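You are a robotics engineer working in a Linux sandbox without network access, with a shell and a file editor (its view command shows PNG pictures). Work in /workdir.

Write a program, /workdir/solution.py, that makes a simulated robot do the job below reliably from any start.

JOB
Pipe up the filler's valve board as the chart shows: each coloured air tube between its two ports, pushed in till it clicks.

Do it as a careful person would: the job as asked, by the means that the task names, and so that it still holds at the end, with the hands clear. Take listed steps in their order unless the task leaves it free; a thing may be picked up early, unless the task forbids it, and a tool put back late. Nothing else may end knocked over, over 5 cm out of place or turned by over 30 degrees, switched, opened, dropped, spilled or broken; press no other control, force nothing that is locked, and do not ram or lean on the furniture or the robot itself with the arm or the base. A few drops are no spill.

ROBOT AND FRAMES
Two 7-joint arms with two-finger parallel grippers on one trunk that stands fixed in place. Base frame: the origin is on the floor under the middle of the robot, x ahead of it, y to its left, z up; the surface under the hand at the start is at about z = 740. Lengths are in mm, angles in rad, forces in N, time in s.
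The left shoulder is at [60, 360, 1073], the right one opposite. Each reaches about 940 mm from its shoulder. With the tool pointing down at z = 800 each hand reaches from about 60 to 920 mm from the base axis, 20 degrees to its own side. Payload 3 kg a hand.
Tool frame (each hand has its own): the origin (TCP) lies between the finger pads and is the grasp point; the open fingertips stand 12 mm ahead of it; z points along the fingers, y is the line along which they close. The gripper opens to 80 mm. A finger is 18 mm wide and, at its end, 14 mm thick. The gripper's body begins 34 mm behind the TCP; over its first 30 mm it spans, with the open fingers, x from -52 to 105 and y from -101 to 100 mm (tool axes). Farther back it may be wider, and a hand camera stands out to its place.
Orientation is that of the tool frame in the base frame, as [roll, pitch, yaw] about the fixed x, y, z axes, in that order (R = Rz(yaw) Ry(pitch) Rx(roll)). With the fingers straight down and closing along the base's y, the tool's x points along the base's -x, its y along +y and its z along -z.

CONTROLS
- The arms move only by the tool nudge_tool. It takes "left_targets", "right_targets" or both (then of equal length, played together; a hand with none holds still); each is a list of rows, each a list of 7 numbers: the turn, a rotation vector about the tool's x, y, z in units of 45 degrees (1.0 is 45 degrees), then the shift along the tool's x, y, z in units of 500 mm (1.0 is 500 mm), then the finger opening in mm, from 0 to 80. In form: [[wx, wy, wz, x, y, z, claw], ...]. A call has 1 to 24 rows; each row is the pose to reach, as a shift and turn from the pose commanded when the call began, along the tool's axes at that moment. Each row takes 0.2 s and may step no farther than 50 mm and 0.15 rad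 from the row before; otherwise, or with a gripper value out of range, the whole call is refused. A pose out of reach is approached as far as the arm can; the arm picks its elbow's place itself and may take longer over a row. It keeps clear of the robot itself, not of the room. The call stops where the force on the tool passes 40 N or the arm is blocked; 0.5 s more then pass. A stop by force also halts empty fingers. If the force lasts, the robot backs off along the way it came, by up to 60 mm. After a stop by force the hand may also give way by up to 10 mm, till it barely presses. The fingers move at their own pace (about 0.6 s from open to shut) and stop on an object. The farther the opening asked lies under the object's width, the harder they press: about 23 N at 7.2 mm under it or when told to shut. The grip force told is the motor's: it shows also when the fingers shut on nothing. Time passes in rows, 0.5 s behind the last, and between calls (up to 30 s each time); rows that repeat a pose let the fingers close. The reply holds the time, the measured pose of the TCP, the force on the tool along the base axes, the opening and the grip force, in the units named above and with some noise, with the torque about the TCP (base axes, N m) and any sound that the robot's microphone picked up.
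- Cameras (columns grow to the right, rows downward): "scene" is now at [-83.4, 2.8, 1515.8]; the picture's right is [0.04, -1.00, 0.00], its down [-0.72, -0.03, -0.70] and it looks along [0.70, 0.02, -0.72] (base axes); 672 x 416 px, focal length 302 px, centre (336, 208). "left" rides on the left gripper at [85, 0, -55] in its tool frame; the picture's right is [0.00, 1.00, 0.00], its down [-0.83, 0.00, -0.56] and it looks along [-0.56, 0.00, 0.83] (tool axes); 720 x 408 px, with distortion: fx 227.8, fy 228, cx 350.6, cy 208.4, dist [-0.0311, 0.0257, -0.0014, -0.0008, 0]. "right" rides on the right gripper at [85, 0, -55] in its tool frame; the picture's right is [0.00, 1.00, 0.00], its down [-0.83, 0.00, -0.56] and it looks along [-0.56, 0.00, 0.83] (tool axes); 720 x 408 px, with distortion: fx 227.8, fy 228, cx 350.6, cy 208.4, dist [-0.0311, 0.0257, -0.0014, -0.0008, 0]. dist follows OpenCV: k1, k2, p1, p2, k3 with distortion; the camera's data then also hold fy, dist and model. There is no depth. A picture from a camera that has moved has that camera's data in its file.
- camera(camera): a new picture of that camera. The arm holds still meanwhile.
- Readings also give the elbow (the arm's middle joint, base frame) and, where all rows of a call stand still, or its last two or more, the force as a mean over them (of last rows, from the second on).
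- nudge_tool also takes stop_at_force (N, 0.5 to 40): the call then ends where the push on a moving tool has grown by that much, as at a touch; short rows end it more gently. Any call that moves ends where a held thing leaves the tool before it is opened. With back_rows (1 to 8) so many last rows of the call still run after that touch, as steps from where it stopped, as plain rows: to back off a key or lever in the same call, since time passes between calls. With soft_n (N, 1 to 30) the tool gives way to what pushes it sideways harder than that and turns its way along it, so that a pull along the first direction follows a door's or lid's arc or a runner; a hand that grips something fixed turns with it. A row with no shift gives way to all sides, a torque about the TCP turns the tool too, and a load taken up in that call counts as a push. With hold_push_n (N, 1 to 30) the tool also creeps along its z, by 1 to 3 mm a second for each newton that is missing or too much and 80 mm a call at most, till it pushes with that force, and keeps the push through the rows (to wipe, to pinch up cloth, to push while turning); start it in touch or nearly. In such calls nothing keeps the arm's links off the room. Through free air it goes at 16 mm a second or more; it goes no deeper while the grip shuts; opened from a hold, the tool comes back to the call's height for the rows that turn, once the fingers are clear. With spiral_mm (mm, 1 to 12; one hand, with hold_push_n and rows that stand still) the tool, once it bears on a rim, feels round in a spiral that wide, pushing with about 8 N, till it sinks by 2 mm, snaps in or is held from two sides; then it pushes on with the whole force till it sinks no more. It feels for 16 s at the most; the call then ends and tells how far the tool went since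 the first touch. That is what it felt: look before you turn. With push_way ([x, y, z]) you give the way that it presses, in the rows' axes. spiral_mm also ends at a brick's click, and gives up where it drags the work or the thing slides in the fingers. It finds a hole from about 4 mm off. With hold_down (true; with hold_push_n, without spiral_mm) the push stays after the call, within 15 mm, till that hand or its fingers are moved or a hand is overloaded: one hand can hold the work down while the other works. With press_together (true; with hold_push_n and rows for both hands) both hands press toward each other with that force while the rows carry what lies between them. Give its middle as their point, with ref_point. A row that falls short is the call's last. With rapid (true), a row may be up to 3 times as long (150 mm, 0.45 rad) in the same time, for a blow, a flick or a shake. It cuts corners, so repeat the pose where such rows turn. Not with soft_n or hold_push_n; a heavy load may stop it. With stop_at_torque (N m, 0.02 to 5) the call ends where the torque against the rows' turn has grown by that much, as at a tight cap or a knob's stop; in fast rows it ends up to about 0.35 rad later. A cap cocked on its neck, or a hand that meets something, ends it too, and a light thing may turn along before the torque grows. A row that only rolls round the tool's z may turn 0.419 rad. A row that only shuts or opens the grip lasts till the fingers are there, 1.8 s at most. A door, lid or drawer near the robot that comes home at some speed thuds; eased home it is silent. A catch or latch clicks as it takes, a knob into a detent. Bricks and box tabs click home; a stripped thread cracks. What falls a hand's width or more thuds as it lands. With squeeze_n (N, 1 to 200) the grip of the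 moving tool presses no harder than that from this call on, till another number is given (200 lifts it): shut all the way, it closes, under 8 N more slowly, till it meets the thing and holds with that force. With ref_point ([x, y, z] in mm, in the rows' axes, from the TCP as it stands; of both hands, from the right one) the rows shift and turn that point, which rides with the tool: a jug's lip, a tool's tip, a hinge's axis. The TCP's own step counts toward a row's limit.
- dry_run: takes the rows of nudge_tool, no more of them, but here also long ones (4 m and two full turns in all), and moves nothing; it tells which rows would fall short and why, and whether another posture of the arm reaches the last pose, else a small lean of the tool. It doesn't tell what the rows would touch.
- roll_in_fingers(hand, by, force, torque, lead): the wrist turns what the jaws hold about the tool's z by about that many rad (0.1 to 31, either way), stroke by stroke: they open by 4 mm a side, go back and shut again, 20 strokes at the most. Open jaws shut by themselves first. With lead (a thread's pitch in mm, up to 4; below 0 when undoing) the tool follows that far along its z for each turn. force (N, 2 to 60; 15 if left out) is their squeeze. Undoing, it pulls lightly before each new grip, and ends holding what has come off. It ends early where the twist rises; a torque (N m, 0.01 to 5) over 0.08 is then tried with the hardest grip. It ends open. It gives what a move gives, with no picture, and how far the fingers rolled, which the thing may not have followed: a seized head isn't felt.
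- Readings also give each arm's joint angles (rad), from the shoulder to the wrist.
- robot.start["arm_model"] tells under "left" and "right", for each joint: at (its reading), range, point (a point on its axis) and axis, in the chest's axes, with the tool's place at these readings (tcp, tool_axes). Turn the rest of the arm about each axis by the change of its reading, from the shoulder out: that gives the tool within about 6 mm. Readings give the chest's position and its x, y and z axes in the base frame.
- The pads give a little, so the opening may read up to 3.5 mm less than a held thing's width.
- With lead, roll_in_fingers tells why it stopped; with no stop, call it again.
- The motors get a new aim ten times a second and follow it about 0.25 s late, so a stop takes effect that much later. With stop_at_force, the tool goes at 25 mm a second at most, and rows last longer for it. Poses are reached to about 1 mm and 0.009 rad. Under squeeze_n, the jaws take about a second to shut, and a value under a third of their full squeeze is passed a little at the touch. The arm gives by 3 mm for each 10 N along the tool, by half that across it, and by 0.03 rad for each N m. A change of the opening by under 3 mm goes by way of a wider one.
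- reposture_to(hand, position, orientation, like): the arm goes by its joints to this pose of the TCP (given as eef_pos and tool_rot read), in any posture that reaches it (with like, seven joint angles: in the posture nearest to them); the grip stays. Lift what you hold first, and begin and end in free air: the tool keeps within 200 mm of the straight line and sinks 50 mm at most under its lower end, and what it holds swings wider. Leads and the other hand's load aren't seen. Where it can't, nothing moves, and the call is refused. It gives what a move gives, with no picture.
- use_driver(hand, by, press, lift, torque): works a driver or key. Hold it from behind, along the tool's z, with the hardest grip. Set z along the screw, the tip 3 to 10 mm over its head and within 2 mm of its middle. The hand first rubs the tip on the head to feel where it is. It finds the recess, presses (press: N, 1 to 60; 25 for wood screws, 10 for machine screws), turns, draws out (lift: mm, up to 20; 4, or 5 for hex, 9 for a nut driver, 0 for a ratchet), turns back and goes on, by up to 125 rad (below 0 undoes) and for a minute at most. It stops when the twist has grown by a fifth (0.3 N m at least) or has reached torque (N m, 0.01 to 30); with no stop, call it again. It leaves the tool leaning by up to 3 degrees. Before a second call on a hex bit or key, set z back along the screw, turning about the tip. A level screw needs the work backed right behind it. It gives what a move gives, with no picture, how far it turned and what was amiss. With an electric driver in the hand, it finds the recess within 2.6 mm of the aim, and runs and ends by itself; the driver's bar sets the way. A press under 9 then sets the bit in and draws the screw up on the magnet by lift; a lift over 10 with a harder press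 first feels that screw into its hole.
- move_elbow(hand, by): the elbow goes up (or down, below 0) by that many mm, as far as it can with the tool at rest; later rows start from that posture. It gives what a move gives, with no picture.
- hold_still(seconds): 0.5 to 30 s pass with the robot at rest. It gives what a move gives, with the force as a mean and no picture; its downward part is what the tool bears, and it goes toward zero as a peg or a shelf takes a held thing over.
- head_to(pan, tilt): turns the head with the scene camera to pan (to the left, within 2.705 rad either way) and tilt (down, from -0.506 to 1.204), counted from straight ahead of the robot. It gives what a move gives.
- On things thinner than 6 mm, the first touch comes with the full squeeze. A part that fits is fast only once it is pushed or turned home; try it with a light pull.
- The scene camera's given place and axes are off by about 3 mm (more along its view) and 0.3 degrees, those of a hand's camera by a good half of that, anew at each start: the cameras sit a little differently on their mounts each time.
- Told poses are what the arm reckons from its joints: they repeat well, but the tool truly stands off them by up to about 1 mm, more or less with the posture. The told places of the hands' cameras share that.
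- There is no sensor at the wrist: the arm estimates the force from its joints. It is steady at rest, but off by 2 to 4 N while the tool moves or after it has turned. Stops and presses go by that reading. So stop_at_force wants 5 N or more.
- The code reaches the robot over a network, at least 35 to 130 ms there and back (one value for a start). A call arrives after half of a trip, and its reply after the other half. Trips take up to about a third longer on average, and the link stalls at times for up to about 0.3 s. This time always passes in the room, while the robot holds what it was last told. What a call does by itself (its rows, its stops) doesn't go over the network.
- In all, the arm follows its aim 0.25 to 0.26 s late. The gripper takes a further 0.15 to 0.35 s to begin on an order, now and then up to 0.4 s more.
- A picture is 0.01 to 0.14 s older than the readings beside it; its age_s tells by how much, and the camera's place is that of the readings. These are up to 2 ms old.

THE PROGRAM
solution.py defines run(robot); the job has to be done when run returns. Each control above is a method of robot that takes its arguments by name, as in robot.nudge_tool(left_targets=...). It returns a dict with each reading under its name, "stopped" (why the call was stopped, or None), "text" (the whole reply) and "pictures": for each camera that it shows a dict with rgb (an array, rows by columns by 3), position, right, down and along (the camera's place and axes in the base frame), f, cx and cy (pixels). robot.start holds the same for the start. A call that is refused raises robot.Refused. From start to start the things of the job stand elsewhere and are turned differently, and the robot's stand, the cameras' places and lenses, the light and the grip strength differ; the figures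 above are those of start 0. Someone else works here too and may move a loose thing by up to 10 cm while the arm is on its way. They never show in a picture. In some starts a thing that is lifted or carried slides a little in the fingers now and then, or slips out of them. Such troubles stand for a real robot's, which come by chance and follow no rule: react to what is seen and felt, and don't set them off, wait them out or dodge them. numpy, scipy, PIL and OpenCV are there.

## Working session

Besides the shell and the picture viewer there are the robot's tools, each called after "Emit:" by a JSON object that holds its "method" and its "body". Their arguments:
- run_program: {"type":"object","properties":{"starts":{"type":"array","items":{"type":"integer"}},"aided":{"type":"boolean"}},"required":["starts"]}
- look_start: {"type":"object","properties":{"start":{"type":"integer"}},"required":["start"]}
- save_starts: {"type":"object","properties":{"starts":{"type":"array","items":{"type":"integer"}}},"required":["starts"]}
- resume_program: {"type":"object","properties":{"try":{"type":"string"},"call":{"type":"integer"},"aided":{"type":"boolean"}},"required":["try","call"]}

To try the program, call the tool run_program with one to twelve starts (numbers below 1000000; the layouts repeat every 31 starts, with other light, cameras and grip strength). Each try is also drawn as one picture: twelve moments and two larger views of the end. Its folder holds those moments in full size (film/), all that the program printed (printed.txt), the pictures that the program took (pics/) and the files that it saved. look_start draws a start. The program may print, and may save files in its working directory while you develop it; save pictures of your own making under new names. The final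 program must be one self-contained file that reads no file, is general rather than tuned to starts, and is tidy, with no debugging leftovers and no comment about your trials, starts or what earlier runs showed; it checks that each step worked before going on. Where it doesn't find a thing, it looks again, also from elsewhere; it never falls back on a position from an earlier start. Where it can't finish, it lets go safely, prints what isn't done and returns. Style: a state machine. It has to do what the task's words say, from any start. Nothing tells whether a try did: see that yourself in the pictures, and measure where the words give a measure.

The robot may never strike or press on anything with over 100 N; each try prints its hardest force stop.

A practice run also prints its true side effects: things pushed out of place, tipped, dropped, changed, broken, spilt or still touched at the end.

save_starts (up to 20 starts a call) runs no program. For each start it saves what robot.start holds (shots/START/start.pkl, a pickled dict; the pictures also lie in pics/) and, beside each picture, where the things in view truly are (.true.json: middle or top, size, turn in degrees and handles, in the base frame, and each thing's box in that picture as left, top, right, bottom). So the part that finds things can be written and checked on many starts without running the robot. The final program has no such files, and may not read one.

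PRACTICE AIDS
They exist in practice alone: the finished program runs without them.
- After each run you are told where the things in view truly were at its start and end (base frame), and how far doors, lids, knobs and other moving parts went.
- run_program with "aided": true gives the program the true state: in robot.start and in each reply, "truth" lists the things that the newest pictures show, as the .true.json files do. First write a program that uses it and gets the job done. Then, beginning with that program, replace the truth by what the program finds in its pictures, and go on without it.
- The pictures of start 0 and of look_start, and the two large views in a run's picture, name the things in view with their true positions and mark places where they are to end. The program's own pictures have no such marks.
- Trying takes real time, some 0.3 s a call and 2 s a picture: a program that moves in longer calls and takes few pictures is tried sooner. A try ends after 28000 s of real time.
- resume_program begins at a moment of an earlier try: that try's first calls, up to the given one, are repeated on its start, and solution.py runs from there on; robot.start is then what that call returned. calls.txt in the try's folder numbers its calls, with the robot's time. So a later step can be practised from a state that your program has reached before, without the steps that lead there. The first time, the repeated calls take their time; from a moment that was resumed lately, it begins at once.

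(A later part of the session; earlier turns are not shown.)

```bash
cd /workdir && cat src/3_*.py
```

```text
def hue_and_saturation(image):
    red, green, blue = np.moveaxis(image, -1, 0)
    a, b = red - (green + blue) / 2, 0.866 * (green - blue)
    return np.degrees(np.arctan2(b, a)), np.hypot(a, b) / np.maximum(image.max(axis=-1), 0.4)


class View:
    """A hand camera's picture with its geometry."""

    def __init__(self, picture, mount_error, fingers=()):
        self.picture, self.fingers = picture, fingers
        told = np.array([picture["right"], picture["down"], picture["along"]], float)
        self.position = picture["position"] + mount_error[:3] @ told
        self.axes = Rotation.from_rotvec(mount_error[3:], degrees=True).as_matrix() @ told
        self.focal = np.array([picture["f"], picture.get("fy", picture["f"])])
        self.centre = np.array([picture["cx"], picture["cy"]])
        self.distortion = np.array(picture.get("dist", np.zeros(5)), float)
        self.rgb = picture["rgb"]

    def project(self, points):
        local = (points - self.position) @ self.axes.T
        x, y = np.moveaxis(np.clip(local[..., :2] / np.maximum(local[..., 2:], 1), -3, 3), -1, 0)
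        k1, k2, p1, p2, k3 = self.distortion
        r2 = x * x + y * y
        gain = 1 + r2 * (k1 + r2 * (k2 + r2 * k3)) + 2 * (p1 * y + p2 * x)
        return np.stack([x * gain + p2 * r2, y * gain + p1 * r2], axis=-1) * self.focal + self.centre

    def on_plane(self, pixels, point, normal):
        """Where the rays through some pixels meet a plane."""
        flat = (np.reshape(pixels, (-1, 1, 2)) - self.centre) / self.focal
        flat = cv2.undistortPoints(flat, np.eye(3), self.distortion)[:, 0]
        rays = np.c_[flat, np.ones(len(flat))] @ self.axes
        return self.position + rays * ((point - self.position) @ normal / (rays @ normal))[:, None]

    def sample(self, image, points, outside=0.0):
        """An image's values where a 2-D array of points shows."""
        return cv2.remap(image, self.project(points).astype(np.float32), None, cv2.INTER_LINEAR,
                         borderValue=(outside,) * 3)

    def visible(self, solids=()):
        """1 where neither the hand nor one of the given convex solids is in the way, else 0."""
        mask = np.ones(self.rgb.shape[:2], np.uint8)
        mask[-26:] = 0
        for solid in (*self.fingers, *solids):
            if ((solid - self.position) @ self.axes[2]).max() > 1:
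                cv2.fillConvexPoly(mask, cv2.convexHull(self.outline(solid)), 0)
        return cv2.erode(mask, np.ones((3, 3))).astype(np.float32)

    @cached_property
    def beside_hand(self):
        return self.visible()

    def outline(self, solid):
        """Pixels along the lines between a solid's corners, as far as they are near the picture."""
        share = np.linspace(0, 1, 12)[:, None, None, None]
        pixels = self.project(share * solid + (1 - share) * solid[:, None]).reshape(-1, 2)
        return np.round(np.clip(pixels, -60, np.add(self.rgb.shape[1::-1], 60))).astype(np.int32)

    def table_colour(self):
        """The colour of the bare table; its tint is taken from where it is not overexposed."""
        pixels = cv2.resize(self.rgb, None, fx=0.2, fy=0.2, interpolation=cv2.INTER_AREA)
        rows, columns = np.indices(pixels.shape[:2]).reshape(2, -1)
        spots = self.on_plane(np.c_[columns, rows] * 5.0 + 2, TABLE * UP, UP)
        ahead = (spots - self.position) @ self.axes[2] > 0
        on_table = ahead & (np.abs(spots[:, 0] - 540) < 200) & (np.abs(spots[:, 1] - 20) < 360)
        pixels = pixels.reshape(-1, 3)[on_table if on_table.sum() > 50 else ahead] + 1.0
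        peaks = pixels.max(axis=1)
        sound = pixels[peaks <= max(WHITE - 5, np.percentile(peaks, 15))]
        return np.median(sound / sound[:, 2:], axis=0) * np.percentile(pixels[:, 2], 60)

    @cached_property
    def relative(self):
        """The picture, smoothed and divided by the table's colour, with overexposure made good."""
        relative = self.rgb / self.table_colour().astype(np.float32)
        for channel in (1, 0):
            clipped = self.rgb[..., channel] >= WHITE
            relative[clipped, channel] = relative[clipped, channel:channel + 2].max(axis=1)
        return cv2.GaussianBlur(relative, (0, 0), 0.6)

    @cached_property
    def tones(self):
        return hue_and_saturation(self.relative)

    @remembered
    def likeness(self, colour):
        """For each pixel, from 0 to 1, how much it has one of the tubes' colours."""
        hue, saturation = self.tones
        if colour in HUES:
            wanted, full = HUES[colour]
            width = 12 if colour in ("orange", "yellow") else 28
            alike = np.clip(3 - 2.5 * np.abs(wrapped(hue - wanted)) / width, 0, 1)
            return alike * np.clip(saturation / full, 0, 1)
        light = np.minimum(self.relative.max(axis=-1), 1.1)
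        size = int(np.clip(32 * self.focal[0] / (self.position[2] - TABLE), 15, 91))
        around = cv2.morphologyEx(light, cv2.MORPH_CLOSE, np.ones((size, size)))
        dark = ramp(light / np.maximum(around, 0.65), 0.84, 0.44)
        red, green, blue = np.moveaxis(cv2.GaussianBlur(self.relative, (0, 0), 0.7), -1, 0)
        cooler_than_shadow = ramp((blue - red) / np.maximum(light, 0.35), -0.08, -0.02)
        neutral = ramp((green - red) / np.maximum(light, 0.35), 0.2, 0.1)
        return dark * cooler_than_shadow * neutral * ramp(saturation, 0.36, 0.26)


@dataclass
class Board:
    """The valve board's place: its origin lies at the table's level under port 3."""
    origin: np.ndarray
    heading: float

    @property
    def axes(self):
        return np.array([level(self.heading), level(self.heading + 90), UP])

    def to_base(self, points):
        return self.origin + np.asarray(points, float) @ self.axes

    def to_local(self, points):
        return (points - self.origin) @ self.axes.T

    def port(self, name):
        return self.to_base([0, PORTS[name], PORT_HEIGHT])

    def pose(self, x, y, z, heading, tilt):
        return Pose(self.to_base([x, y, z]), self.heading + heading, tilt)

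    def seat(self, name):
        """The place of a plug that is home in a port."""
        return self.port(name) - (SLEEVE_HALF + 1) * self.axes[0]


def find_board(view):
    """Finds the row of blue port rings by its spacing."""
    blue = cv2.GaussianBlur(view.likeness("blue"), (0, 0), 1.5)
    _, _, stats, middles = cv2.connectedComponentsWithStats((blue > 0.4).astype(np.uint8))
    ring_sized = (stats[:, 4] > 8) & (stats[:, 2:4].max(axis=1) < 30)
    if ring_sized.sum() < 7:
        return None
    rings = view.on_plane(middles[ring_sized], (TABLE + PORT_HEIGHT) * UP, UP)
    best, found = 7.0, None
    for heading in np.arange(-30, 30.1, 0.5):
        row = np.outer(list(PORTS.values()), level(heading + 90))
        gaps = np.linalg.norm(rings[:, None, None] + row[:, None] - rings, axis=-1).min(axis=-1)
        scores = np.exp(-gaps ** 2 / 70).sum(axis=1)
        if scores.max() > best:
            best, found = scores.max(), Board(rings[scores.argmax()] - PORT_HEIGHT * UP, heading)
    return found


def find_ring(view, board, name):
    """The pixel of the middle of a port's blue ring, or None where it does not show whole."""
    face = np.dstack(np.meshgrid(np.arange(-26, 26.1, 0.25), np.arange(-36, 36.1, 0.25)))
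    patch = board.port(name) + face @ board.axes[1:]
    ray = board.axes @ (view.position - board.port(name))
    middle = face[80:-80, 40:-40]
    wall = np.min([np.linalg.norm(middle + depth * ray[1:] / ray[0], axis=-1)
                   for depth in np.linspace(0, RING_DEPTH, 6)], axis=0)
    ring = np.float32((wall < RING_RADIUS) & (np.linalg.norm(middle, axis=-1) > BORE_RADIUS))
    match = cv2.matchTemplate(view.sample(view.likeness("blue"), patch),
                              cv2.GaussianBlur(ring, (0, 0), 4), cv2.TM_CCOEFF_NORMED)
    row, column = np.unravel_index(match.argmax(), match.shape)
    around = patch[row + 28:row + 101, column + 28:column + 101]
    if match.max() < 0.75 or view.sample(view.beside_hand, around).mean() < 0.97:
        return None
    return view.project(around[36, 36])


def fit_board(board, sightings):
    """Fits the board's place and the cameras' mounting errors to (hand, picture, port, pixel) items."""
    hands = sorted({sighting[0] for sighting in sightings})
    spread = np.array([1.5, 1.5, 2.5, 0.2, 0.2, 0.2])

    def unpack(values):
        return Board(values[:3], values[3]), dict(zip(hands, values[4:].reshape(-1, 6) * spread))

    def misses(values):
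        placed, errors = unpack(values)
        seen = [View(picture, errors[hand]).project(placed.port(name)) - pixel
                for hand, picture, name, pixel in sightings]
        return np.r_[np.ravel(seen), values[4:], 2 * (placed.origin[2] - TABLE)]

    first = np.r_[board.origin, board.heading, np.zeros(6 * len(hands))]
    return unpack(least_squares(misses, first, loss="soft_l1", max_nfev=15).x)


def read_chart(view, board):
    """Reads which two ports each colour joins, from the order of the lines that leave the ports."""
    image = cv2.GaussianBlur(np.float32(view.rgb / view.table_colour()), (0, 0), 0.6)
    paper = cv2.morphologyEx(image, cv2.MORPH_CLOSE, np.ones((1, 13)))
    printed = image / np.maximum(paper, 0.05)
    hue, saturation = hue_and_saturation(printed)
    ink = (printed.min(axis=-1) < 0.68) & (paper.min(axis=-1) > 0.8)
    votes = Counter()
    for row in range(len(ink)):
        runs, count = ndimage.label(ink[row])
        if count < len(PORTS):
            continue
        middles = np.ravel(ndimage.center_of_mass(ink[row], runs, range(1, count + 1)))
        spots = board.to_local(view.on_plane(np.c_[middles, np.full(count, row)],
                                             board.to_base([CHART_FOOT + 40, 0, 0]), board.axes[0]))
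        lines = []
        for (_, y, z), column in sorted(zip(spots.tolist(), np.round(middles).astype(int)),
                                        key=lambda line: -line[0][1]):
            if PORTS["D"] < y < PORTS["R"] and z > 0:
                nearest = min(HUES, key=lambda name: abs(wrapped(hue[row, column] - HUES[name][0])))
                lines.append(nearest if saturation[row, column] > 0.17 else "black")
        if sorted(lines) == sorted(2 * COLOURS):
            votes[tuple(lines)] += 1
    for lines, count in votes.most_common(1):
        if count >= 4 and count > 0.7 * sum(votes.values()):
            return {colour: [port for port, line in zip(PORTS, lines) if line == colour]
                    for colour in COLOURS}
    return None


@dataclass
class Plug:
    colour: str
    centre: np.ndarray
    heading: float
    score: float = 0.0


def sleeve_probes(view, centres, axes):
    """Points just inside and just outside the outlines of sleeves, with their weights."""
    rays = centres - view.position
    sideways = unit(np.cross(axes, rays))
    frames = np.stack([axes, sideways, np.cross(axes, sideways)], axis=1)
    pixel = np.clip(np.linalg.norm(rays[0]) / view.focal[0], 0.7, 1.5)
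    stem_is_far = np.sum(axes * rays) > 0
    rims = {1: SLEEVE_RADIUS if stem_is_far else -SLEEVE_RADIUS,
            -1: FERRULE_RADIUS if stem_is_far else SLEEVE_RADIUS}
    probes = []
    for margin, inside, sign in product((1.0, 2.4), (1, -1), (1, -1)):
        shrink = inside * margin * pixel
        probes += [(along, sign * (SLEEVE_RADIUS - shrink), 0, inside * 0.6 / 28)
                   for along in np.linspace(-10, 10, 7)]
        probes += [(sign * (SLEEVE_HALF - shrink), rims[sign] * np.sin(angle),
                    rims[sign] * np.cos(angle), inside * 0.4 / 16)
                   for angle in (-0.7, -0.45, 0.45, 0.7)]
    probes = np.array(probes)
    return centres[:, None] + probes[:, :3] @ frames, probes[:, 3]


def sleeve_scores(view, colour, centres, axes):
    """How well sleeves at these places, lying along these axes, match the picture (at best 1)."""
    points, weights = sleeve_probes(view, centres, axes)
    return view.sample(view.likeness(colour), points) @ weights


def fit_plug(view, guess, spans, stiffness=0.01):
    """Fits a level plug to the picture. Spans: the search along it, across it and in heading."""
    frame = np.array([level(guess.heading), level(guess.heading + 90)])
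    steps = np.array(list(product(*[np.linspace(-1, 1, 7) if span else [0] for span in spans])))
    best = np.zeros(3)
    for scale in (1, 0.5, 0.25, 0.1):
        shares = best + scale * steps
        changes = shares * spans
        centres, headings = guess.centre + changes[:, :2] @ frame, guess.heading + changes[:, 2]
        scores = sleeve_scores(view, guess.colour, centres, level(headings))
        i = np.argmax(scores - stiffness * np.sum(shares ** 2, axis=1))
        best = shares[i]
    return Plug(guess.colour, centres[i], headings[i], scores[i])


def tail_evidence(view, plug):
    """How plainly a brass ferrule, and how plainly a tube, show behind a plug."""
    back = -level(plug.heading)
    ferrule = plug.centre + np.outer([16, 18, 20], back)
    fan = -level(plug.heading + np.arange(-50, 51, 5.0))
    tube = plug.centre + PLUG_HALF * back - UP + np.array([8, 14, 20])[:, None, None] * fan
    return np.array([np.sort(view.sample(view.likeness("yellow"), ferrule[None])[0])[1:].mean(),
                     view.sample(view.likeness(plug.colour), tube).mean(axis=0).max()])


def lying_plug(view, colour, spot):
    """The plug that lies on the table at about this spot, or None."""
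    guesses = np.array(list(product(range(-4, 5, 2), range(-4, 5, 2), [0], range(0, 180, 10))))
    best = guesses[sleeve_scores(view, colour, spot + guesses[:, :3], level(guesses[:, 3])).argmax()]
    both_ways = [fit_plug(view, Plug(colour, spot + best[:3], best[3] - turn), (6, 2, 15))
                 for turn in (0, 180)]
    turned, plug = sorted(both_ways, key=lambda plug: tail_evidence(view, plug).sum())
    ferrule, tube = tail_evidence(view, plug)
    lead = ferrule + tube - tail_evidence(view, turned).sum()
    return plug if plug.score > 0.4 and ferrule > 0.25 and lead > 0.2 else None
```

```bash
cd /workdir && cat src/4_*.py
```

```text
class Survey:
    """A map of the table before the board, one cell to the mm, made from several views."""

    CORNER = np.array([-540, -460])
    SHAPE = (660, 960)
    CLUTTER_HEIGHT = 150
    x, y = np.broadcast_arrays(np.arange(SHAPE[0], dtype=np.float32)[:, None] + int(CORNER[0]),
                               np.arange(SHAPE[1], dtype=np.float32) + int(CORNER[1]))

    def __init__(self, board, views, in_ports):
        self.board, self.views, self.in_ports = board, views, dict(in_ports)
        self.hidden = {port for port in in_ports if not self.shows_plug(port)}
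        self.solids = [*BLOCKS, *[np.array([[-40, PORTS[port] - 9, 30], [0, PORTS[port] + 9, 48]])
                                  for port in self.in_ports]]
        self.source, layers = self.stitch()
        self.bare = (self.source >= 0) & (layers.pop("unlike table") < 0.5)
        self.right_edge, self.left_edge = self.free_strip()
        self.masks = self.tube_masks(layers)
        self.thick = {colour: cv2.morphologyEx(mask, cv2.MORPH_OPEN, disc(5))
                      for colour, mask in self.masks.items()}
        self.plugs = {colour: self.find_lying(colour) for colour in COLOURS}

    def to_base(self, cells, height):
        flat = (np.asarray(cells) + self.CORNER) @ self.board.axes[:2]
        return flat + [*self.board.origin[:2], TABLE + height]

    def lookup(self, layer, points):
        cells = np.round(self.board.to_local(points)[..., :2] - self.CORNER).astype(int)
        cells = np.clip(cells, 0, np.subtract(self.SHAPE, 1))
        return layer[cells[..., 0], cells[..., 1]]

    def views_of(self, spot, length, width):
        """The two nearest views that show a patch round a spot whole; else the nearest of all."""
        patch = spot + corners([[-length, -width, 0], [length, width, 0]]) @ self.board.axes / 2
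        views = sorted(self.views, key=lambda view: np.linalg.norm(view.position - spot))
        whole = [view for view in views if view.sample(view.beside_hand, patch[None]).min() > 0.5]
        return whole[:2] or views[:1]

    def shows_plug(self, port):
        """Whether a plug that clicked into this port is seen there."""
        seat = self.board.seat(port)
        view = self.views_of(seat, 32, 10)[0]
        plug = fit_plug(view, Plug(self.in_ports[port], seat, self.board.heading), (5, 2, 0))
        ferrule, tube = tail_evidence(view, plug)
        return plug.score > 0.25 and ferrule > 0.25 or plug.score > 0.1 and min(ferrule, tube) > 0.5

    def stitch(self):
        """For each cell, the nearest view that shows it, and what that view shows there."""
        solids = [self.board.to_base(corners(box)) for box in self.solids]
        cells = np.moveaxis(np.indices(np.floor_divide(self.SHAPE, 4)), 0, -1) * 4 + 1.5
        points = self.to_base(cells, 5.0)
        nearest, source = np.full(self.SHAPE, np.inf, np.float32), np.full(self.SHAPE, -1, np.int8)
        layers = {name: np.zeros(self.SHAPE, np.float32) for name in (*COLOURS, "unlike table")}
        for index, view in enumerate(self.views):
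            pixels = cv2.resize(np.float32(view.project(points)), self.SHAPE[::-1])
            distance = np.float32(np.linalg.norm(points - view.position, axis=-1))
            height = float(view.position[2] - TABLE)
            coarseness = cv2.resize(distance ** 3 / height ** 2, self.SHAPE[::-1])
            shown = cv2.remap(view.visible(solids), pixels, None, cv2.INTER_LINEAR) > 0.9
            better = shown & (coarseness < nearest)
            nearest[better], source[better] = coarseness[better], index
            images = {colour: view.likeness(colour) for colour in COLOURS}
            images["unlike table"] = np.float32((view.tones[1] > 0.14) | (view.relative[..., 1] < 0.45))
            for name, image in images.items():
                layers[name][better] = cv2.remap(image, pixels, None, cv2.INTER_LINEAR)[better]
        return source, layers

    def free_strip(self):
        """How far to the right and to the left the table is free of other things."""
        other = np.uint8((self.source >= 0) & ~self.bare & (self.x > -420) & (self.x < 0))
        other = cv2.morphologyEx(other, cv2.MORPH_OPEN, np.ones((20, 5)))
        taken = self.y[0, other.sum(axis=0) > 130]
        return (max(taken[taken < PORTS["D"] - 60], default=self.y.min()),
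                min(taken[taken > PORTS["R"] + 60], default=self.y.max()))

    def tube_masks(self, layers):
        """Where each tube lies. Beside other things, where shadows fall, black has to be deep."""
        inside = (self.y > self.right_edge + 3) & (self.y < self.left_edge - 3) & (self.x < 45)
        masks = {colour: without_specks((layers[colour] > 0.42) & inside) for colour in HUES}
        shaded = (cv2.dilate(sum(masks.values()), disc(8)) > 0) | (self.x > 5)
        deep = cv2.morphologyEx(np.uint8(layers["black"] > 0.7), cv2.MORPH_OPEN, disc(2)) > 0
        masks["black"] = without_specks(((layers["black"] > 0.4) & ~shaded | deep) & inside)
        return masks

    def find_lying(self, colour):
        _, _, stats, middles = cv2.connectedComponentsWithStats(self.thick[colour])
        plugs = []
        for middle in middles[1:][stats[1:, 4] > 120]:
            spot = self.to_base(middle[::-1], SLEEVE_RADIUS)
            fits = (lying_plug(view, colour, spot) for view in self.views_of(spot, 28, 28))
            plug = next(filter(None, fits), None)
            if plug and all(np.linalg.norm(plug.centre - other.centre) > 12 for other in plugs):
                plugs.append(plug)
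        seen_in = set(self.ends_in(colour)) - self.hidden
        return sorted(plugs, key=lambda plug: -plug.score)[:2 - len(seen_in)]

    def fallen_out(self):
        """The ports whose plugs do not show in them, but on the table."""
        return {port for colour in COLOURS for port in self.ends_in(colour)
                if port in self.hidden and len(self.plugs[colour] + self.ends_in(colour)) > 2}

    def ends_in(self, colour):
        return [port for port in self.in_ports if self.in_ports[port] == colour]

    @remembered
    def tube_points(self, colour):
        """Points along a tube's thin part, about 10 mm apart, each with the tube's heading there."""
        thin = self.masks[colour] & ~cv2.dilate(self.thick[colour], disc(12))
        cells = np.argwhere(without_specks(thin))
        _, firsts = np.unique(cells // 10, axis=0, return_index=True)
        points = []
        for cell in cells[firsts]:
            near = cells[np.linalg.norm(cells - cell, axis=1) < 13]
            if len(near) > 70:
                sizes, ways = np.linalg.eigh(np.cov(near.T))
                point = self.to_base(near.mean(axis=0), TUBE_RADIUS)
                if sizes[1] > 5 * sizes[0] and all(np.linalg.norm(point - p) > 6 for p, _ in points):
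                    points.append((point, heading_of(ways[:, 1]) + self.board.heading))
        return points

    def trace_gaps(self, colour):
        """Yields the gaps in a tube's trace, each as a row of points."""
        count, labels = cv2.connectedComponents(self.masks[colour])
        pieces = sorted((np.argwhere(labels == label)[::3] for label in range(1, count)), key=len)
        trace = pieces.pop() if pieces else None
        while pieces:
            piece = pieces.pop(np.argmin([least_distance(piece, trace) for piece in pieces]))
            widths, nearest = cKDTree(trace).query(piece)
            if widths.min() > 130:
                break
            ends = piece[widths.argmin()], trace[nearest[widths.argmin()]]
            yield self.to_base(np.linspace(*ends, 31), 0)
            trace = np.vstack([trace, piece])

    @remembered
    def partings(self, colour):
        """The tubes that run through gaps in this one's trace, each with its gap."""
        found = []
        sleeves = cv2.dilate(self.thick[colour], disc(4))
        for gap in self.trace_gaps(colour):
            away = {other: self.gap(other, gap) for other in COLOURS if other != colour}
            tubes = [other for other in away if away[other] < (12.5 if other == "black" else 4.5)]
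            # Brass parts all colours but yellow; beside other tubes, black often goes unmapped.
            is_ferrule = colour != "yellow" and self.lookup(sleeves, gap).any()
            if not tubes and not is_ferrule and away.get("black", np.inf) < 40:
                tubes = ["black"]
            found += [(other, gap) for other in tubes]
        return found

    @remembered
    def lying_over(self, colour):
        """The tubes that lie on this one, and where. Of two parted at one place, the duller is on top."""
        crossings = {}
        for other, gap in self.partings(colour):
            parted = any(least_distance(gap, its_gap) < 10 for _, its_gap in self.partings(other))
            if not parted or COLOURS.index(other) > COLOURS.index(colour):
                crossings.setdefault(other, []).append(gap.mean(axis=0))
        return crossings

    def beyond(self, colours, origin):
        """The cells that lie behind one of these tubes, as seen from a point in the board's axes."""
        dx, dy = self.x - origin[0], self.y - origin[1]
        sectors, radii = (np.degrees(np.arctan2(dy, dx)) // 4).astype(int) % 90, np.hypot(dx, dy)
        nearest = np.full(90, np.inf)
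        for colour in colours:
            tube = self.masks[colour] > 0
            np.minimum.at(nearest, sectors[tube], radii[tube])
        return radii > nearest[sectors]

    def gap(self, colour, points):
        """How near one or more points come to a tube."""
        return self.lookup(self.distances(colour), points).min()

    @remembered
    def distances(self, colour):
        return cv2.distanceTransform(1 - self.masks[colour], cv2.DIST_L2, 5)

    def reach_from_board(self, colour):
        """How far the farthest part of a tube lies from the board."""
        depths = -self.x[self.masks[colour] > 0]
        return np.percentile(depths, 90) if len(depths) else np.inf

    @cached_property
    def fixed_heights(self):
        """The height of all that the hand must not touch, with a margin."""
        heights = np.float32(np.maximum(self.x - CHART_FOOT, 0) * 4)
        heights[(self.y < self.right_edge) | (self.y > self.left_edge)] = self.CLUTTER_HEIGHT
        for low, high in self.solids:
            (x0, y0), (x1, y1) = low[:2] - self.CORNER, high[:2] - self.CORNER + 1
            heights[x0:x1, y0:y1] = np.maximum(heights[x0:x1, y0:y1], high[2] + 3)
        return cv2.dilate(heights, disc(3))

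    @cached_property
    def lasting_heights(self):
        """The same, with the fitted tubes."""
        heights = np.maximum(self.fixed_heights, 20 * np.uint8(self.fitted_tubes))
        for port in self.in_ports:
            raised = (self.x > -100) & (np.abs(self.y - PORTS[port]) < 6)
            heights[raised] = np.maximum(heights[raised], PORT_HEIGHT)
        return heights

    @cached_property
    def heights(self):
        """The same, with all tubes and their plugs."""
        heights = self.lasting_heights
        for colour in COLOURS:
            heights = np.maximum(heights, self.masks[colour] * 2 * TUBE_RADIUS)
            heights = np.maximum(heights, self.thick[colour] * 2 * SLEEVE_RADIUS)
        return heights

    @cached_property
    def fitted_tubes(self):
        """Where the tubes lie that have both ends in."""
        masks = [self.masks[colour] for colour in COLOURS if len(self.ends_in(colour)) == 2]
        return sum(masks, np.zeros(self.SHAPE, np.uint8)) > 0

    def has_room(self, pose, opening, heights=None):
        """Whether the hand can come straight down to a pose."""
        points = pose.position + hand_points(opening) @ pose.axes.T
        below = self.lookup(self.heights if heights is None else heights, points)
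        return not np.any((below > 0) & (below > points[:, 2] - TABLE))

    def alone_between(self, colour, pose, opening):
        """Whether no other tube than this one would lie between the fingers."""
        gap = [(x, y, 12) for x in range(-9, 10, 3) for y in np.linspace(-opening, opening, 15) / 2]
        points = pose.position + np.array(gap) @ pose.axes.T
        return all(self.lookup(mask, points).sum() < 2
                   for other, mask in self.masks.items() if other != colour)

    @remembered
    def clearance(self, colour):
        """For each cell, the distance to the nearest thing other than this tube."""
        free = (self.fixed_heights == 0) & (self.x > -480)
        for other in COLOURS:
            if other != colour:
                free &= self.masks[other] == 0
        return cv2.distanceTransform(np.uint8(free), cv2.DIST_L2, 3)


def without_specks(mask):
    """A mask with its pinholes shut and without its short pieces."""
    mask = cv2.morphologyEx(np.uint8(mask), cv2.MORPH_CLOSE, disc(1))
    _, labels, stats, _ = cv2.connectedComponentsWithStats(mask)
    keep = (np.hypot(stats[:, 2], stats[:, 3]) > 24) & (stats[:, 4] > 90)
    keep[0] = False
    return np.uint8(keep[labels])
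```

```bash
cd /workdir && cat src/5_*.py
```

```text
@dataclass
class Move:
    """What a hand is to do next with a tube: where it comes down, and where it goes from there."""
    state: str
    arm: Arm
    colour: str
    pose: Pose
    opening: float
    port: str = None
    goal: Pose = None


class Planner:
    """Chooses the next move from a survey."""

    PINCH_OPENING = 18
    RAKE_DEPTH = 130

    def __init__(self, arms, chart, survey, tried):
        self.arms, self.chart, self.survey, self.tried = arms, chart, survey, tried
        self.board = survey.board

    def moves(self, patient):
        """Yields the moves to consider, the most pressing first; None stands for an impossible one."""
        survey = self.survey
        by_depth = sorted(COLOURS, key=survey.reach_from_board)
        begun = [colour for colour in by_depth if len(survey.ends_in(colour)) == 1]
        loose = [colour for colour in by_depth if not survey.ends_in(colour)]
        for colour in begun:
            yield self.pick(colour)
            if self.shifts(colour):
                yield from (self.shift(other, near=plug.centre)
                            for plug, other in product(survey.plugs[colour], loose)
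                            if self.shifts(other) < 2 and survey.gap(other, plug.centre) < 35)
            if self.shifts(colour) < 3:
                yield self.shift(colour)
        trapped = [colour for colour in loose if self.is_trapped(colour)]
        yield from self.draw_out(trapped)
        if trapped and patient:
            return
        for colour in sorted(loose, key=self.burden):
            move = self.pick(colour)
            if move:
                in_way = [other for other in self.riders(colour, move) if self.shifts(other) < 2]
                in_way += [other for other in loose if other not in (colour, *trapped)
                           and self.is_trapped(other, once_fitted=colour)]
                yield from map(self.shift, in_way) if in_way else [move]
            elif survey.reach_from_board(colour) < 200:
                yield self.shift(colour)
        for colour in sorted(loose, key=self.shifts):
            yield self.shift(colour) if self.shifts(colour) < 2 else self.pick(colour)
        yield from self.draw_out([colour for colour in begun + loose if not self.pick(colour)])
        yield from map(self.pick, loose)
        yield from map(self.shift, sorted(begun + loose, key=self.shifts))

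    def draw_out(self, colours):
        """Rakes one of these tubes away from the board, after clearing other tubes from its way."""
        strokes = [stroke for colour in colours for stroke in self.strokes(colour)]
        for _, move, in_way in sorted(strokes, key=lambda stroke: stroke[0]):
            for arm in sorted(self.arms, key=lambda arm: arm.stretch(move.pose.position)):
                if self.reaches(arm, move.pose) and self.reaches(arm, move.goal):
                    for other in sorted(in_way, key=self.survey.reach_from_board, reverse=True):
                        if not self.shifts(other):
                            yield self.shift(other, near=move.goal.position)
                    yield replace(move, arm=arm)

    def shifts(self, colour):
        """How often this tube was shifted since one of its plugs was last taken."""
        states = [move.state for move in reversed(self.tried) if move.colour == colour] + ["pick_up"]
        return states[:states.index("pick_up")].count("shift")

    def repeats(self, colour, pose):
        """How often a hand came down for this tube about here before."""
        return sum(move.colour == colour and np.linalg.norm(pose.position - move.pose.position) < 15
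                   for move in self.tried)

    def riders(self, colour, pick=None):
        """The loose tubes that this one would lift with it.

        Of two that are twisted round each other, one comes free if picked at an end that is on top.
        """
        found = []
        for other, over in self.survey.lying_over(colour).items():
            under = self.survey.lying_over(other).get(colour)
            comes_free = pick and under and (least_distance(pick.pose.position, under)
                                             < least_distance(pick.pose.position, over))
            if not comes_free and not self.survey.ends_in(other):
                found.append(other)
        return found

    def reaches(self, arm, pose):
        """Whether an arm can work at a pose, with its wrist clear of the things beside the strip."""
        joints = arm.posture(pose)
        if (joints is None or joints[ELBOW] > arm.model["range"][ELBOW, 1] - 0.24
                or arm.posture(pose.at_height(TRAVEL_HEIGHT)) is None):
            return False
        _, y, z = self.board.to_local(arm.forward(joints)[3])
        return z > 175 or y > self.survey.right_edge + 110

    def seat_pose(self, port):
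        return grip_pose(self.board.seat(port), self.board.heading)

    def closing_arm(self, colour, port):
        """The arm that bends a tube into a plain bow when its last end goes into this port."""
        return self.arms[self.chart[colour].index(port)]

    def other_port(self, colour, port):
        return next(other for other in self.chart[colour] if other != port)

    def is_trapped(self, colour, once_fitted=None):
        """Whether the board and the fitted tubes leave a hand no room to take this tube."""
        survey = self.survey
        heights = survey.lasting_heights
        if once_fitted:
            left, right = (PORTS[port] for port in self.chart[once_fitted])
            covered = ((survey.x > -TUBE_LENGTHS[once_fitted] / 2)
                       & (survey.y > right - 25) & (survey.y < left + 25))
            heights = np.maximum(heights, 30 * np.uint8(covered))
        pinches = sum(survey.has_room(pinch_pose(point, heading + turn), self.PINCH_OPENING, heights)
                      for point, heading in survey.tube_points(colour) for turn in (0, 180))
        grips = [grip_pose(plug.centre, plug.heading) for plug in survey.plugs[colour]]
        return pinches < 4 and not any(survey.has_room(grip, 32, heights) for grip in grips)

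    def grip_opening(self, colour, pose, spare=0):
        """An opening with which the fingers come down round this plug and nothing else."""
        for width in (32, 28, 24, 21):
            if (width - spare > 20 and self.survey.has_room(pose, width + spare)
                    and self.survey.alone_between(colour, pose, width + spare)):
                return width
        return None

    @remembered
    def pick(self, colour):
        """Takes a lying plug to a port."""
        ends_in, options = self.survey.ends_in(colour), []
        for plug, port, arm in product(self.survey.plugs[colour], self.chart[colour], self.arms):
            other = self.other_port(colour, port)
            visits = [(arm, self.seat_pose(port))]
            if not ends_in:
                headings = arm.windings(plug.heading)
                visits.append((self.closing_arm(colour, other), self.seat_pose(other)))
            elif ends_in == [other] and arm is self.closing_arm(colour, port):
                chord = wrapped(heading_of(plug.centre - self.board.port(other)), 180 * arm.side)
                headings = [wrapped(plug.heading, chord)]
            else:
                continue
            for heading in headings:
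                pose = grip_pose(plug.centre, heading)
                opening, repeats = self.grip_opening(colour, pose, spare=3), self.repeats(colour, pose)
                if opening and repeats < 2 and all(self.reaches(*at) for at in [*visits, (arm, pose)]):
                    strain = sum(max(hand.stretch(at.position) - 550, 0) ** 2 for hand, at in visits)
                    cost = strain / 400 + 0.5 * arm.twist(heading) - 8 * opening + 200 * repeats
                    move = Move("pick_up", arm, colour, pose, opening, port)
                    options.append((cost + self.tangle_cost(move), move))
        return min(options, key=lambda option: option[0], default=(0, None))[1]

    def tangle_cost(self, pick):
        """What speaks against lifting a tube by this end: tubes that lie on it or beside the plug."""
        room = min(self.survey.gap(other, pick.pose.position) for other in COLOURS if other != pick.colour)
        return 500 * len(self.riders(pick.colour, pick)) + max(60 - room, 0)

    def burden(self, colour):
        """Ranks a tube by how freely it would lift."""
        if not self.riders(colour):
            return -1
        return self.tangle_cost(self.pick(colour)) if self.pick(colour) else np.inf

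    def landing(self, colour, port, avoid=()):
        """Where the loose plug of a tube whose other end is in this port can lie free and at rest."""
        survey = self.survey
        arm = self.closing_arm(colour, self.other_port(colour, port))
        angles = np.arange(-40, 56, 2.5)
        bends = -arm.side * angles
        radii = TUBE_LENGTHS[colour] * (1 - (angles / 175) ** 2)
        spots = self.board.seat(port) - radii[:, None] * level(self.board.heading + bends)
        spots[:, 2] = TABLE + SLEEVE_RADIUS
        headings = self.board.heading + 180 * arm.side + 1.5 * bends
        room = np.min([survey.lookup(survey.clearance(colour), spots + along * level(headings))
                       for along in (-12, 0, 8)], axis=0).clip(0, 50)
        x, y, _ = self.board.to_local(spots).T
        beside = np.minimum(y - survey.right_edge, survey.left_edge - y)
        scores = ((room + ndimage.gaussian_filter1d(room, 2.5)) / 2 - 0.15 * np.abs(angles - 15)
                  - 0.5 * np.maximum(130 - beside, 0) - 0.5 * np.maximum(-410 - x, 0))
        for plug in avoid:
            scores -= np.maximum(60 - np.linalg.norm(spots - plug.centre, axis=1), 0)
        plugs = [Plug(colour, spots[i], headings[i]) for i in np.argsort(-scores)]
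        in_reach = (plug for plug in plugs if self.reaches(arm, grip_pose(plug.centre, plug.heading)))
        return next(in_reach, plugs[0])

    def free_spot(self, colour, point):
        """A roomy spot far from the board to draw a point of a tube to, twisting it round no other."""
        survey = self.survey
        tube = np.argwhere(survey.masks[colour]) + survey.CORNER
        point = self.board.to_local(point)[:2]
        far_end = tube[np.linalg.norm(tube - point, axis=1).argmax()]
        spans = np.hypot(survey.x - far_end[0], survey.y - far_end[1])
        pushed = np.linalg.norm(far_end - point) - spans
        carried = tube[(tube - point) @ (far_end - point) < 0]
        deepest = -390 + point[0] - carried[:, 0].min(initial=point[0] - 40)
        abreast = np.clip(0.8 * tube[:, 1].mean() + 0.2 * point[1], -110, 230)
        open_table = ((survey.x < -240)
                      & (survey.y > survey.right_edge + 130) & (survey.y < survey.left_edge - 130))
        untwisted = open_table & ~survey.beyond(self.riders(colour), point)
        score = (np.minimum(survey.clearance(colour), 80) - np.maximum(pushed - 20, 0)
                 - 0.3 * np.hypot(survey.x + 320, survey.y - abreast)
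                 - 2 * np.maximum(deepest - survey.x, 0)
                 + (70 * untwisted if self.riders(colour) else 0))
        return survey.to_base(np.unravel_index(score.argmax(), score.shape), SLEEVE_RADIUS)

    def shift(self, colour, near=None):
        """Pinches a tube, near a plug if it can, and lays that part down in the open."""
        survey = self.survey
        ends_in, plugs = survey.ends_in(colour), survey.plugs[colour]
        options = []
        for (point, heading), arm, turn in product(survey.tube_points(colour), self.arms, (0, 180)):
            from_port = sum(np.linalg.norm(point - self.board.seat(port)) for port in ends_in)
            if ends_in and from_port < 150:
                continue
            to_plug = min((np.linalg.norm(plug.centre - point) for plug in plugs), default=100)
            pose = pinch_pose(point, arm.windings(heading + turn)[0])
            if (survey.has_room(pose, self.PINCH_OPENING + 2)
                    and survey.alone_between(colour, pose, self.PINCH_OPENING + 2)):
                cost = (abs(to_plug - 50) + 0.3 * arm.twist(pose.heading)
                        + 0.3 * arm.stretch(point) + 150 * self.repeats(colour, pose)
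                        + (0 if near is None else 0.7 * np.linalg.norm(point - near))
                        + (0 if survey.has_room(pose, self.PINCH_OPENING + 14) else 30)
                        - (0 if plugs else from_port))
                options.append((cost, Move("shift", arm, colour, pose, self.PINCH_OPENING)))
        for _, move in sorted(options, key=lambda option: option[0]):
            if self.reaches(move.arm, move.pose):
                move.goal = (self.swung(colour, move.pose) if ends_in else
                             pinch_pose(self.free_spot(colour, move.pose.position), move.pose.heading))
                if self.reaches(move.arm, move.goal):
                    return move
        return None

    def swung(self, colour, pose):
        """Where a hand that pinches a half-fitted tube has to go for its loose plug to lie free."""
        port, plugs = self.survey.ends_in(colour)[0], self.survey.plugs[colour]
        landing = self.landing(colour, port, avoid=plugs)
        seat = self.board.seat(port)
        outward = unit(pose.position - seat)
        loose_end = plugs[0].centre if plugs else seat + TUBE_LENGTHS[colour] * outward
        rest = loose_end - pose.position
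        way = unit(level(landing.heading) + unit(landing.centre - seat))
        turn = wrapped(heading_of(way) - heading_of(rest))
        return pinch_pose(landing.centre - (1.05 * np.linalg.norm(rest) + 8) * way,
                          pose.heading + np.clip(turn, -90, 90))

    def strokes(self, colour):
        """Yields ways to rake a tube with the shut fingers: cost, move and the tubes in the way."""
        survey = self.survey
        for point, along in survey.tube_points(colour):
            to_plug = min((plug.centre - point for plug in survey.plugs[colour]),
                          key=np.linalg.norm, default=60 * level(along))
            if np.linalg.norm(to_plug) < 40:
                continue
            wanted = max(0.9 * (self.RAKE_DEPTH + self.board.to_local(point)[0]), 45)
            for turn, behind, tilt in product((0, 25, -25, 60, -60), (13, 9, 6, 20, 30), (25, 38)):
                heading = self.board.heading + turn
                start = point + behind * level(heading)
                pose = fingertip_pose(start, heading, tilt)
                askew = abs(wrapped(2 * (along - heading - 90))) / 2
                if askew > 50 or not survey.has_room(pose, 0):
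                    continue
                length = behind + wanted / max(np.cos(np.radians(turn)), 0.8)
                goal = self.stroke_end(pose, length)
                if goal:
                    in_way = self.tubes_in_lane(start, heading, length, to_plug) - {colour}
                    by_board = [other for other in in_way if survey.reach_from_board(other) < 110]
                    cost = (abs(np.linalg.norm(to_plug) - 55) + abs(turn) + 3 * abs(behind - 13) + tilt
                            + 0.5 * askew + 100 * self.repeats(colour, pose)
                            + 100 * len(in_way) + 150 * len(by_board))
                    yield cost, Move("rake", None, colour, pose, 0, goal=goal), in_way
                    break

    def stroke_end(self, start, length):
        """Where a stroke ends; None if the board, a fitted tube or the strip's edge is in its way."""
        survey = self.survey
        edge, back = start.position + start.axes @ FINGERTIP_EDGE, -level(start.heading)
        sweep = np.array(list(product(range(0, 24, 2), (-16, 0, 16)))) @ [back, start.axes[:, 1]]
        for gone in np.linspace(10, length, 8):
            spot = edge + gone * back
            pose = fingertip_pose(spot, start.heading, max(start.tilt - gone / 10, 15))
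            if (self.board.to_local(spot)[0] < -420
                    or survey.lookup(survey.fitted_tubes, spot + sweep).any()
                    or not survey.has_room(pose, 0, survey.fixed_heights)):
                return None
        return pose

    def tubes_in_lane(self, start, heading, length, to_plug):
        """The tubes that a stroke would meet, or that would leave no room for the fingers after it."""
        across = np.arange(-30, min(np.linalg.norm(to_plug), 70) + 15, 3)[:, None] * unit(to_plug)
        lane = start + across[:, None] - np.arange(0, length + 42, 3)[:, None] * level(heading)
        return {colour for colour in COLOURS if len(self.survey.ends_in(colour)) < 2
                and self.survey.lookup(self.survey.masks[colour], lane).any()}
```

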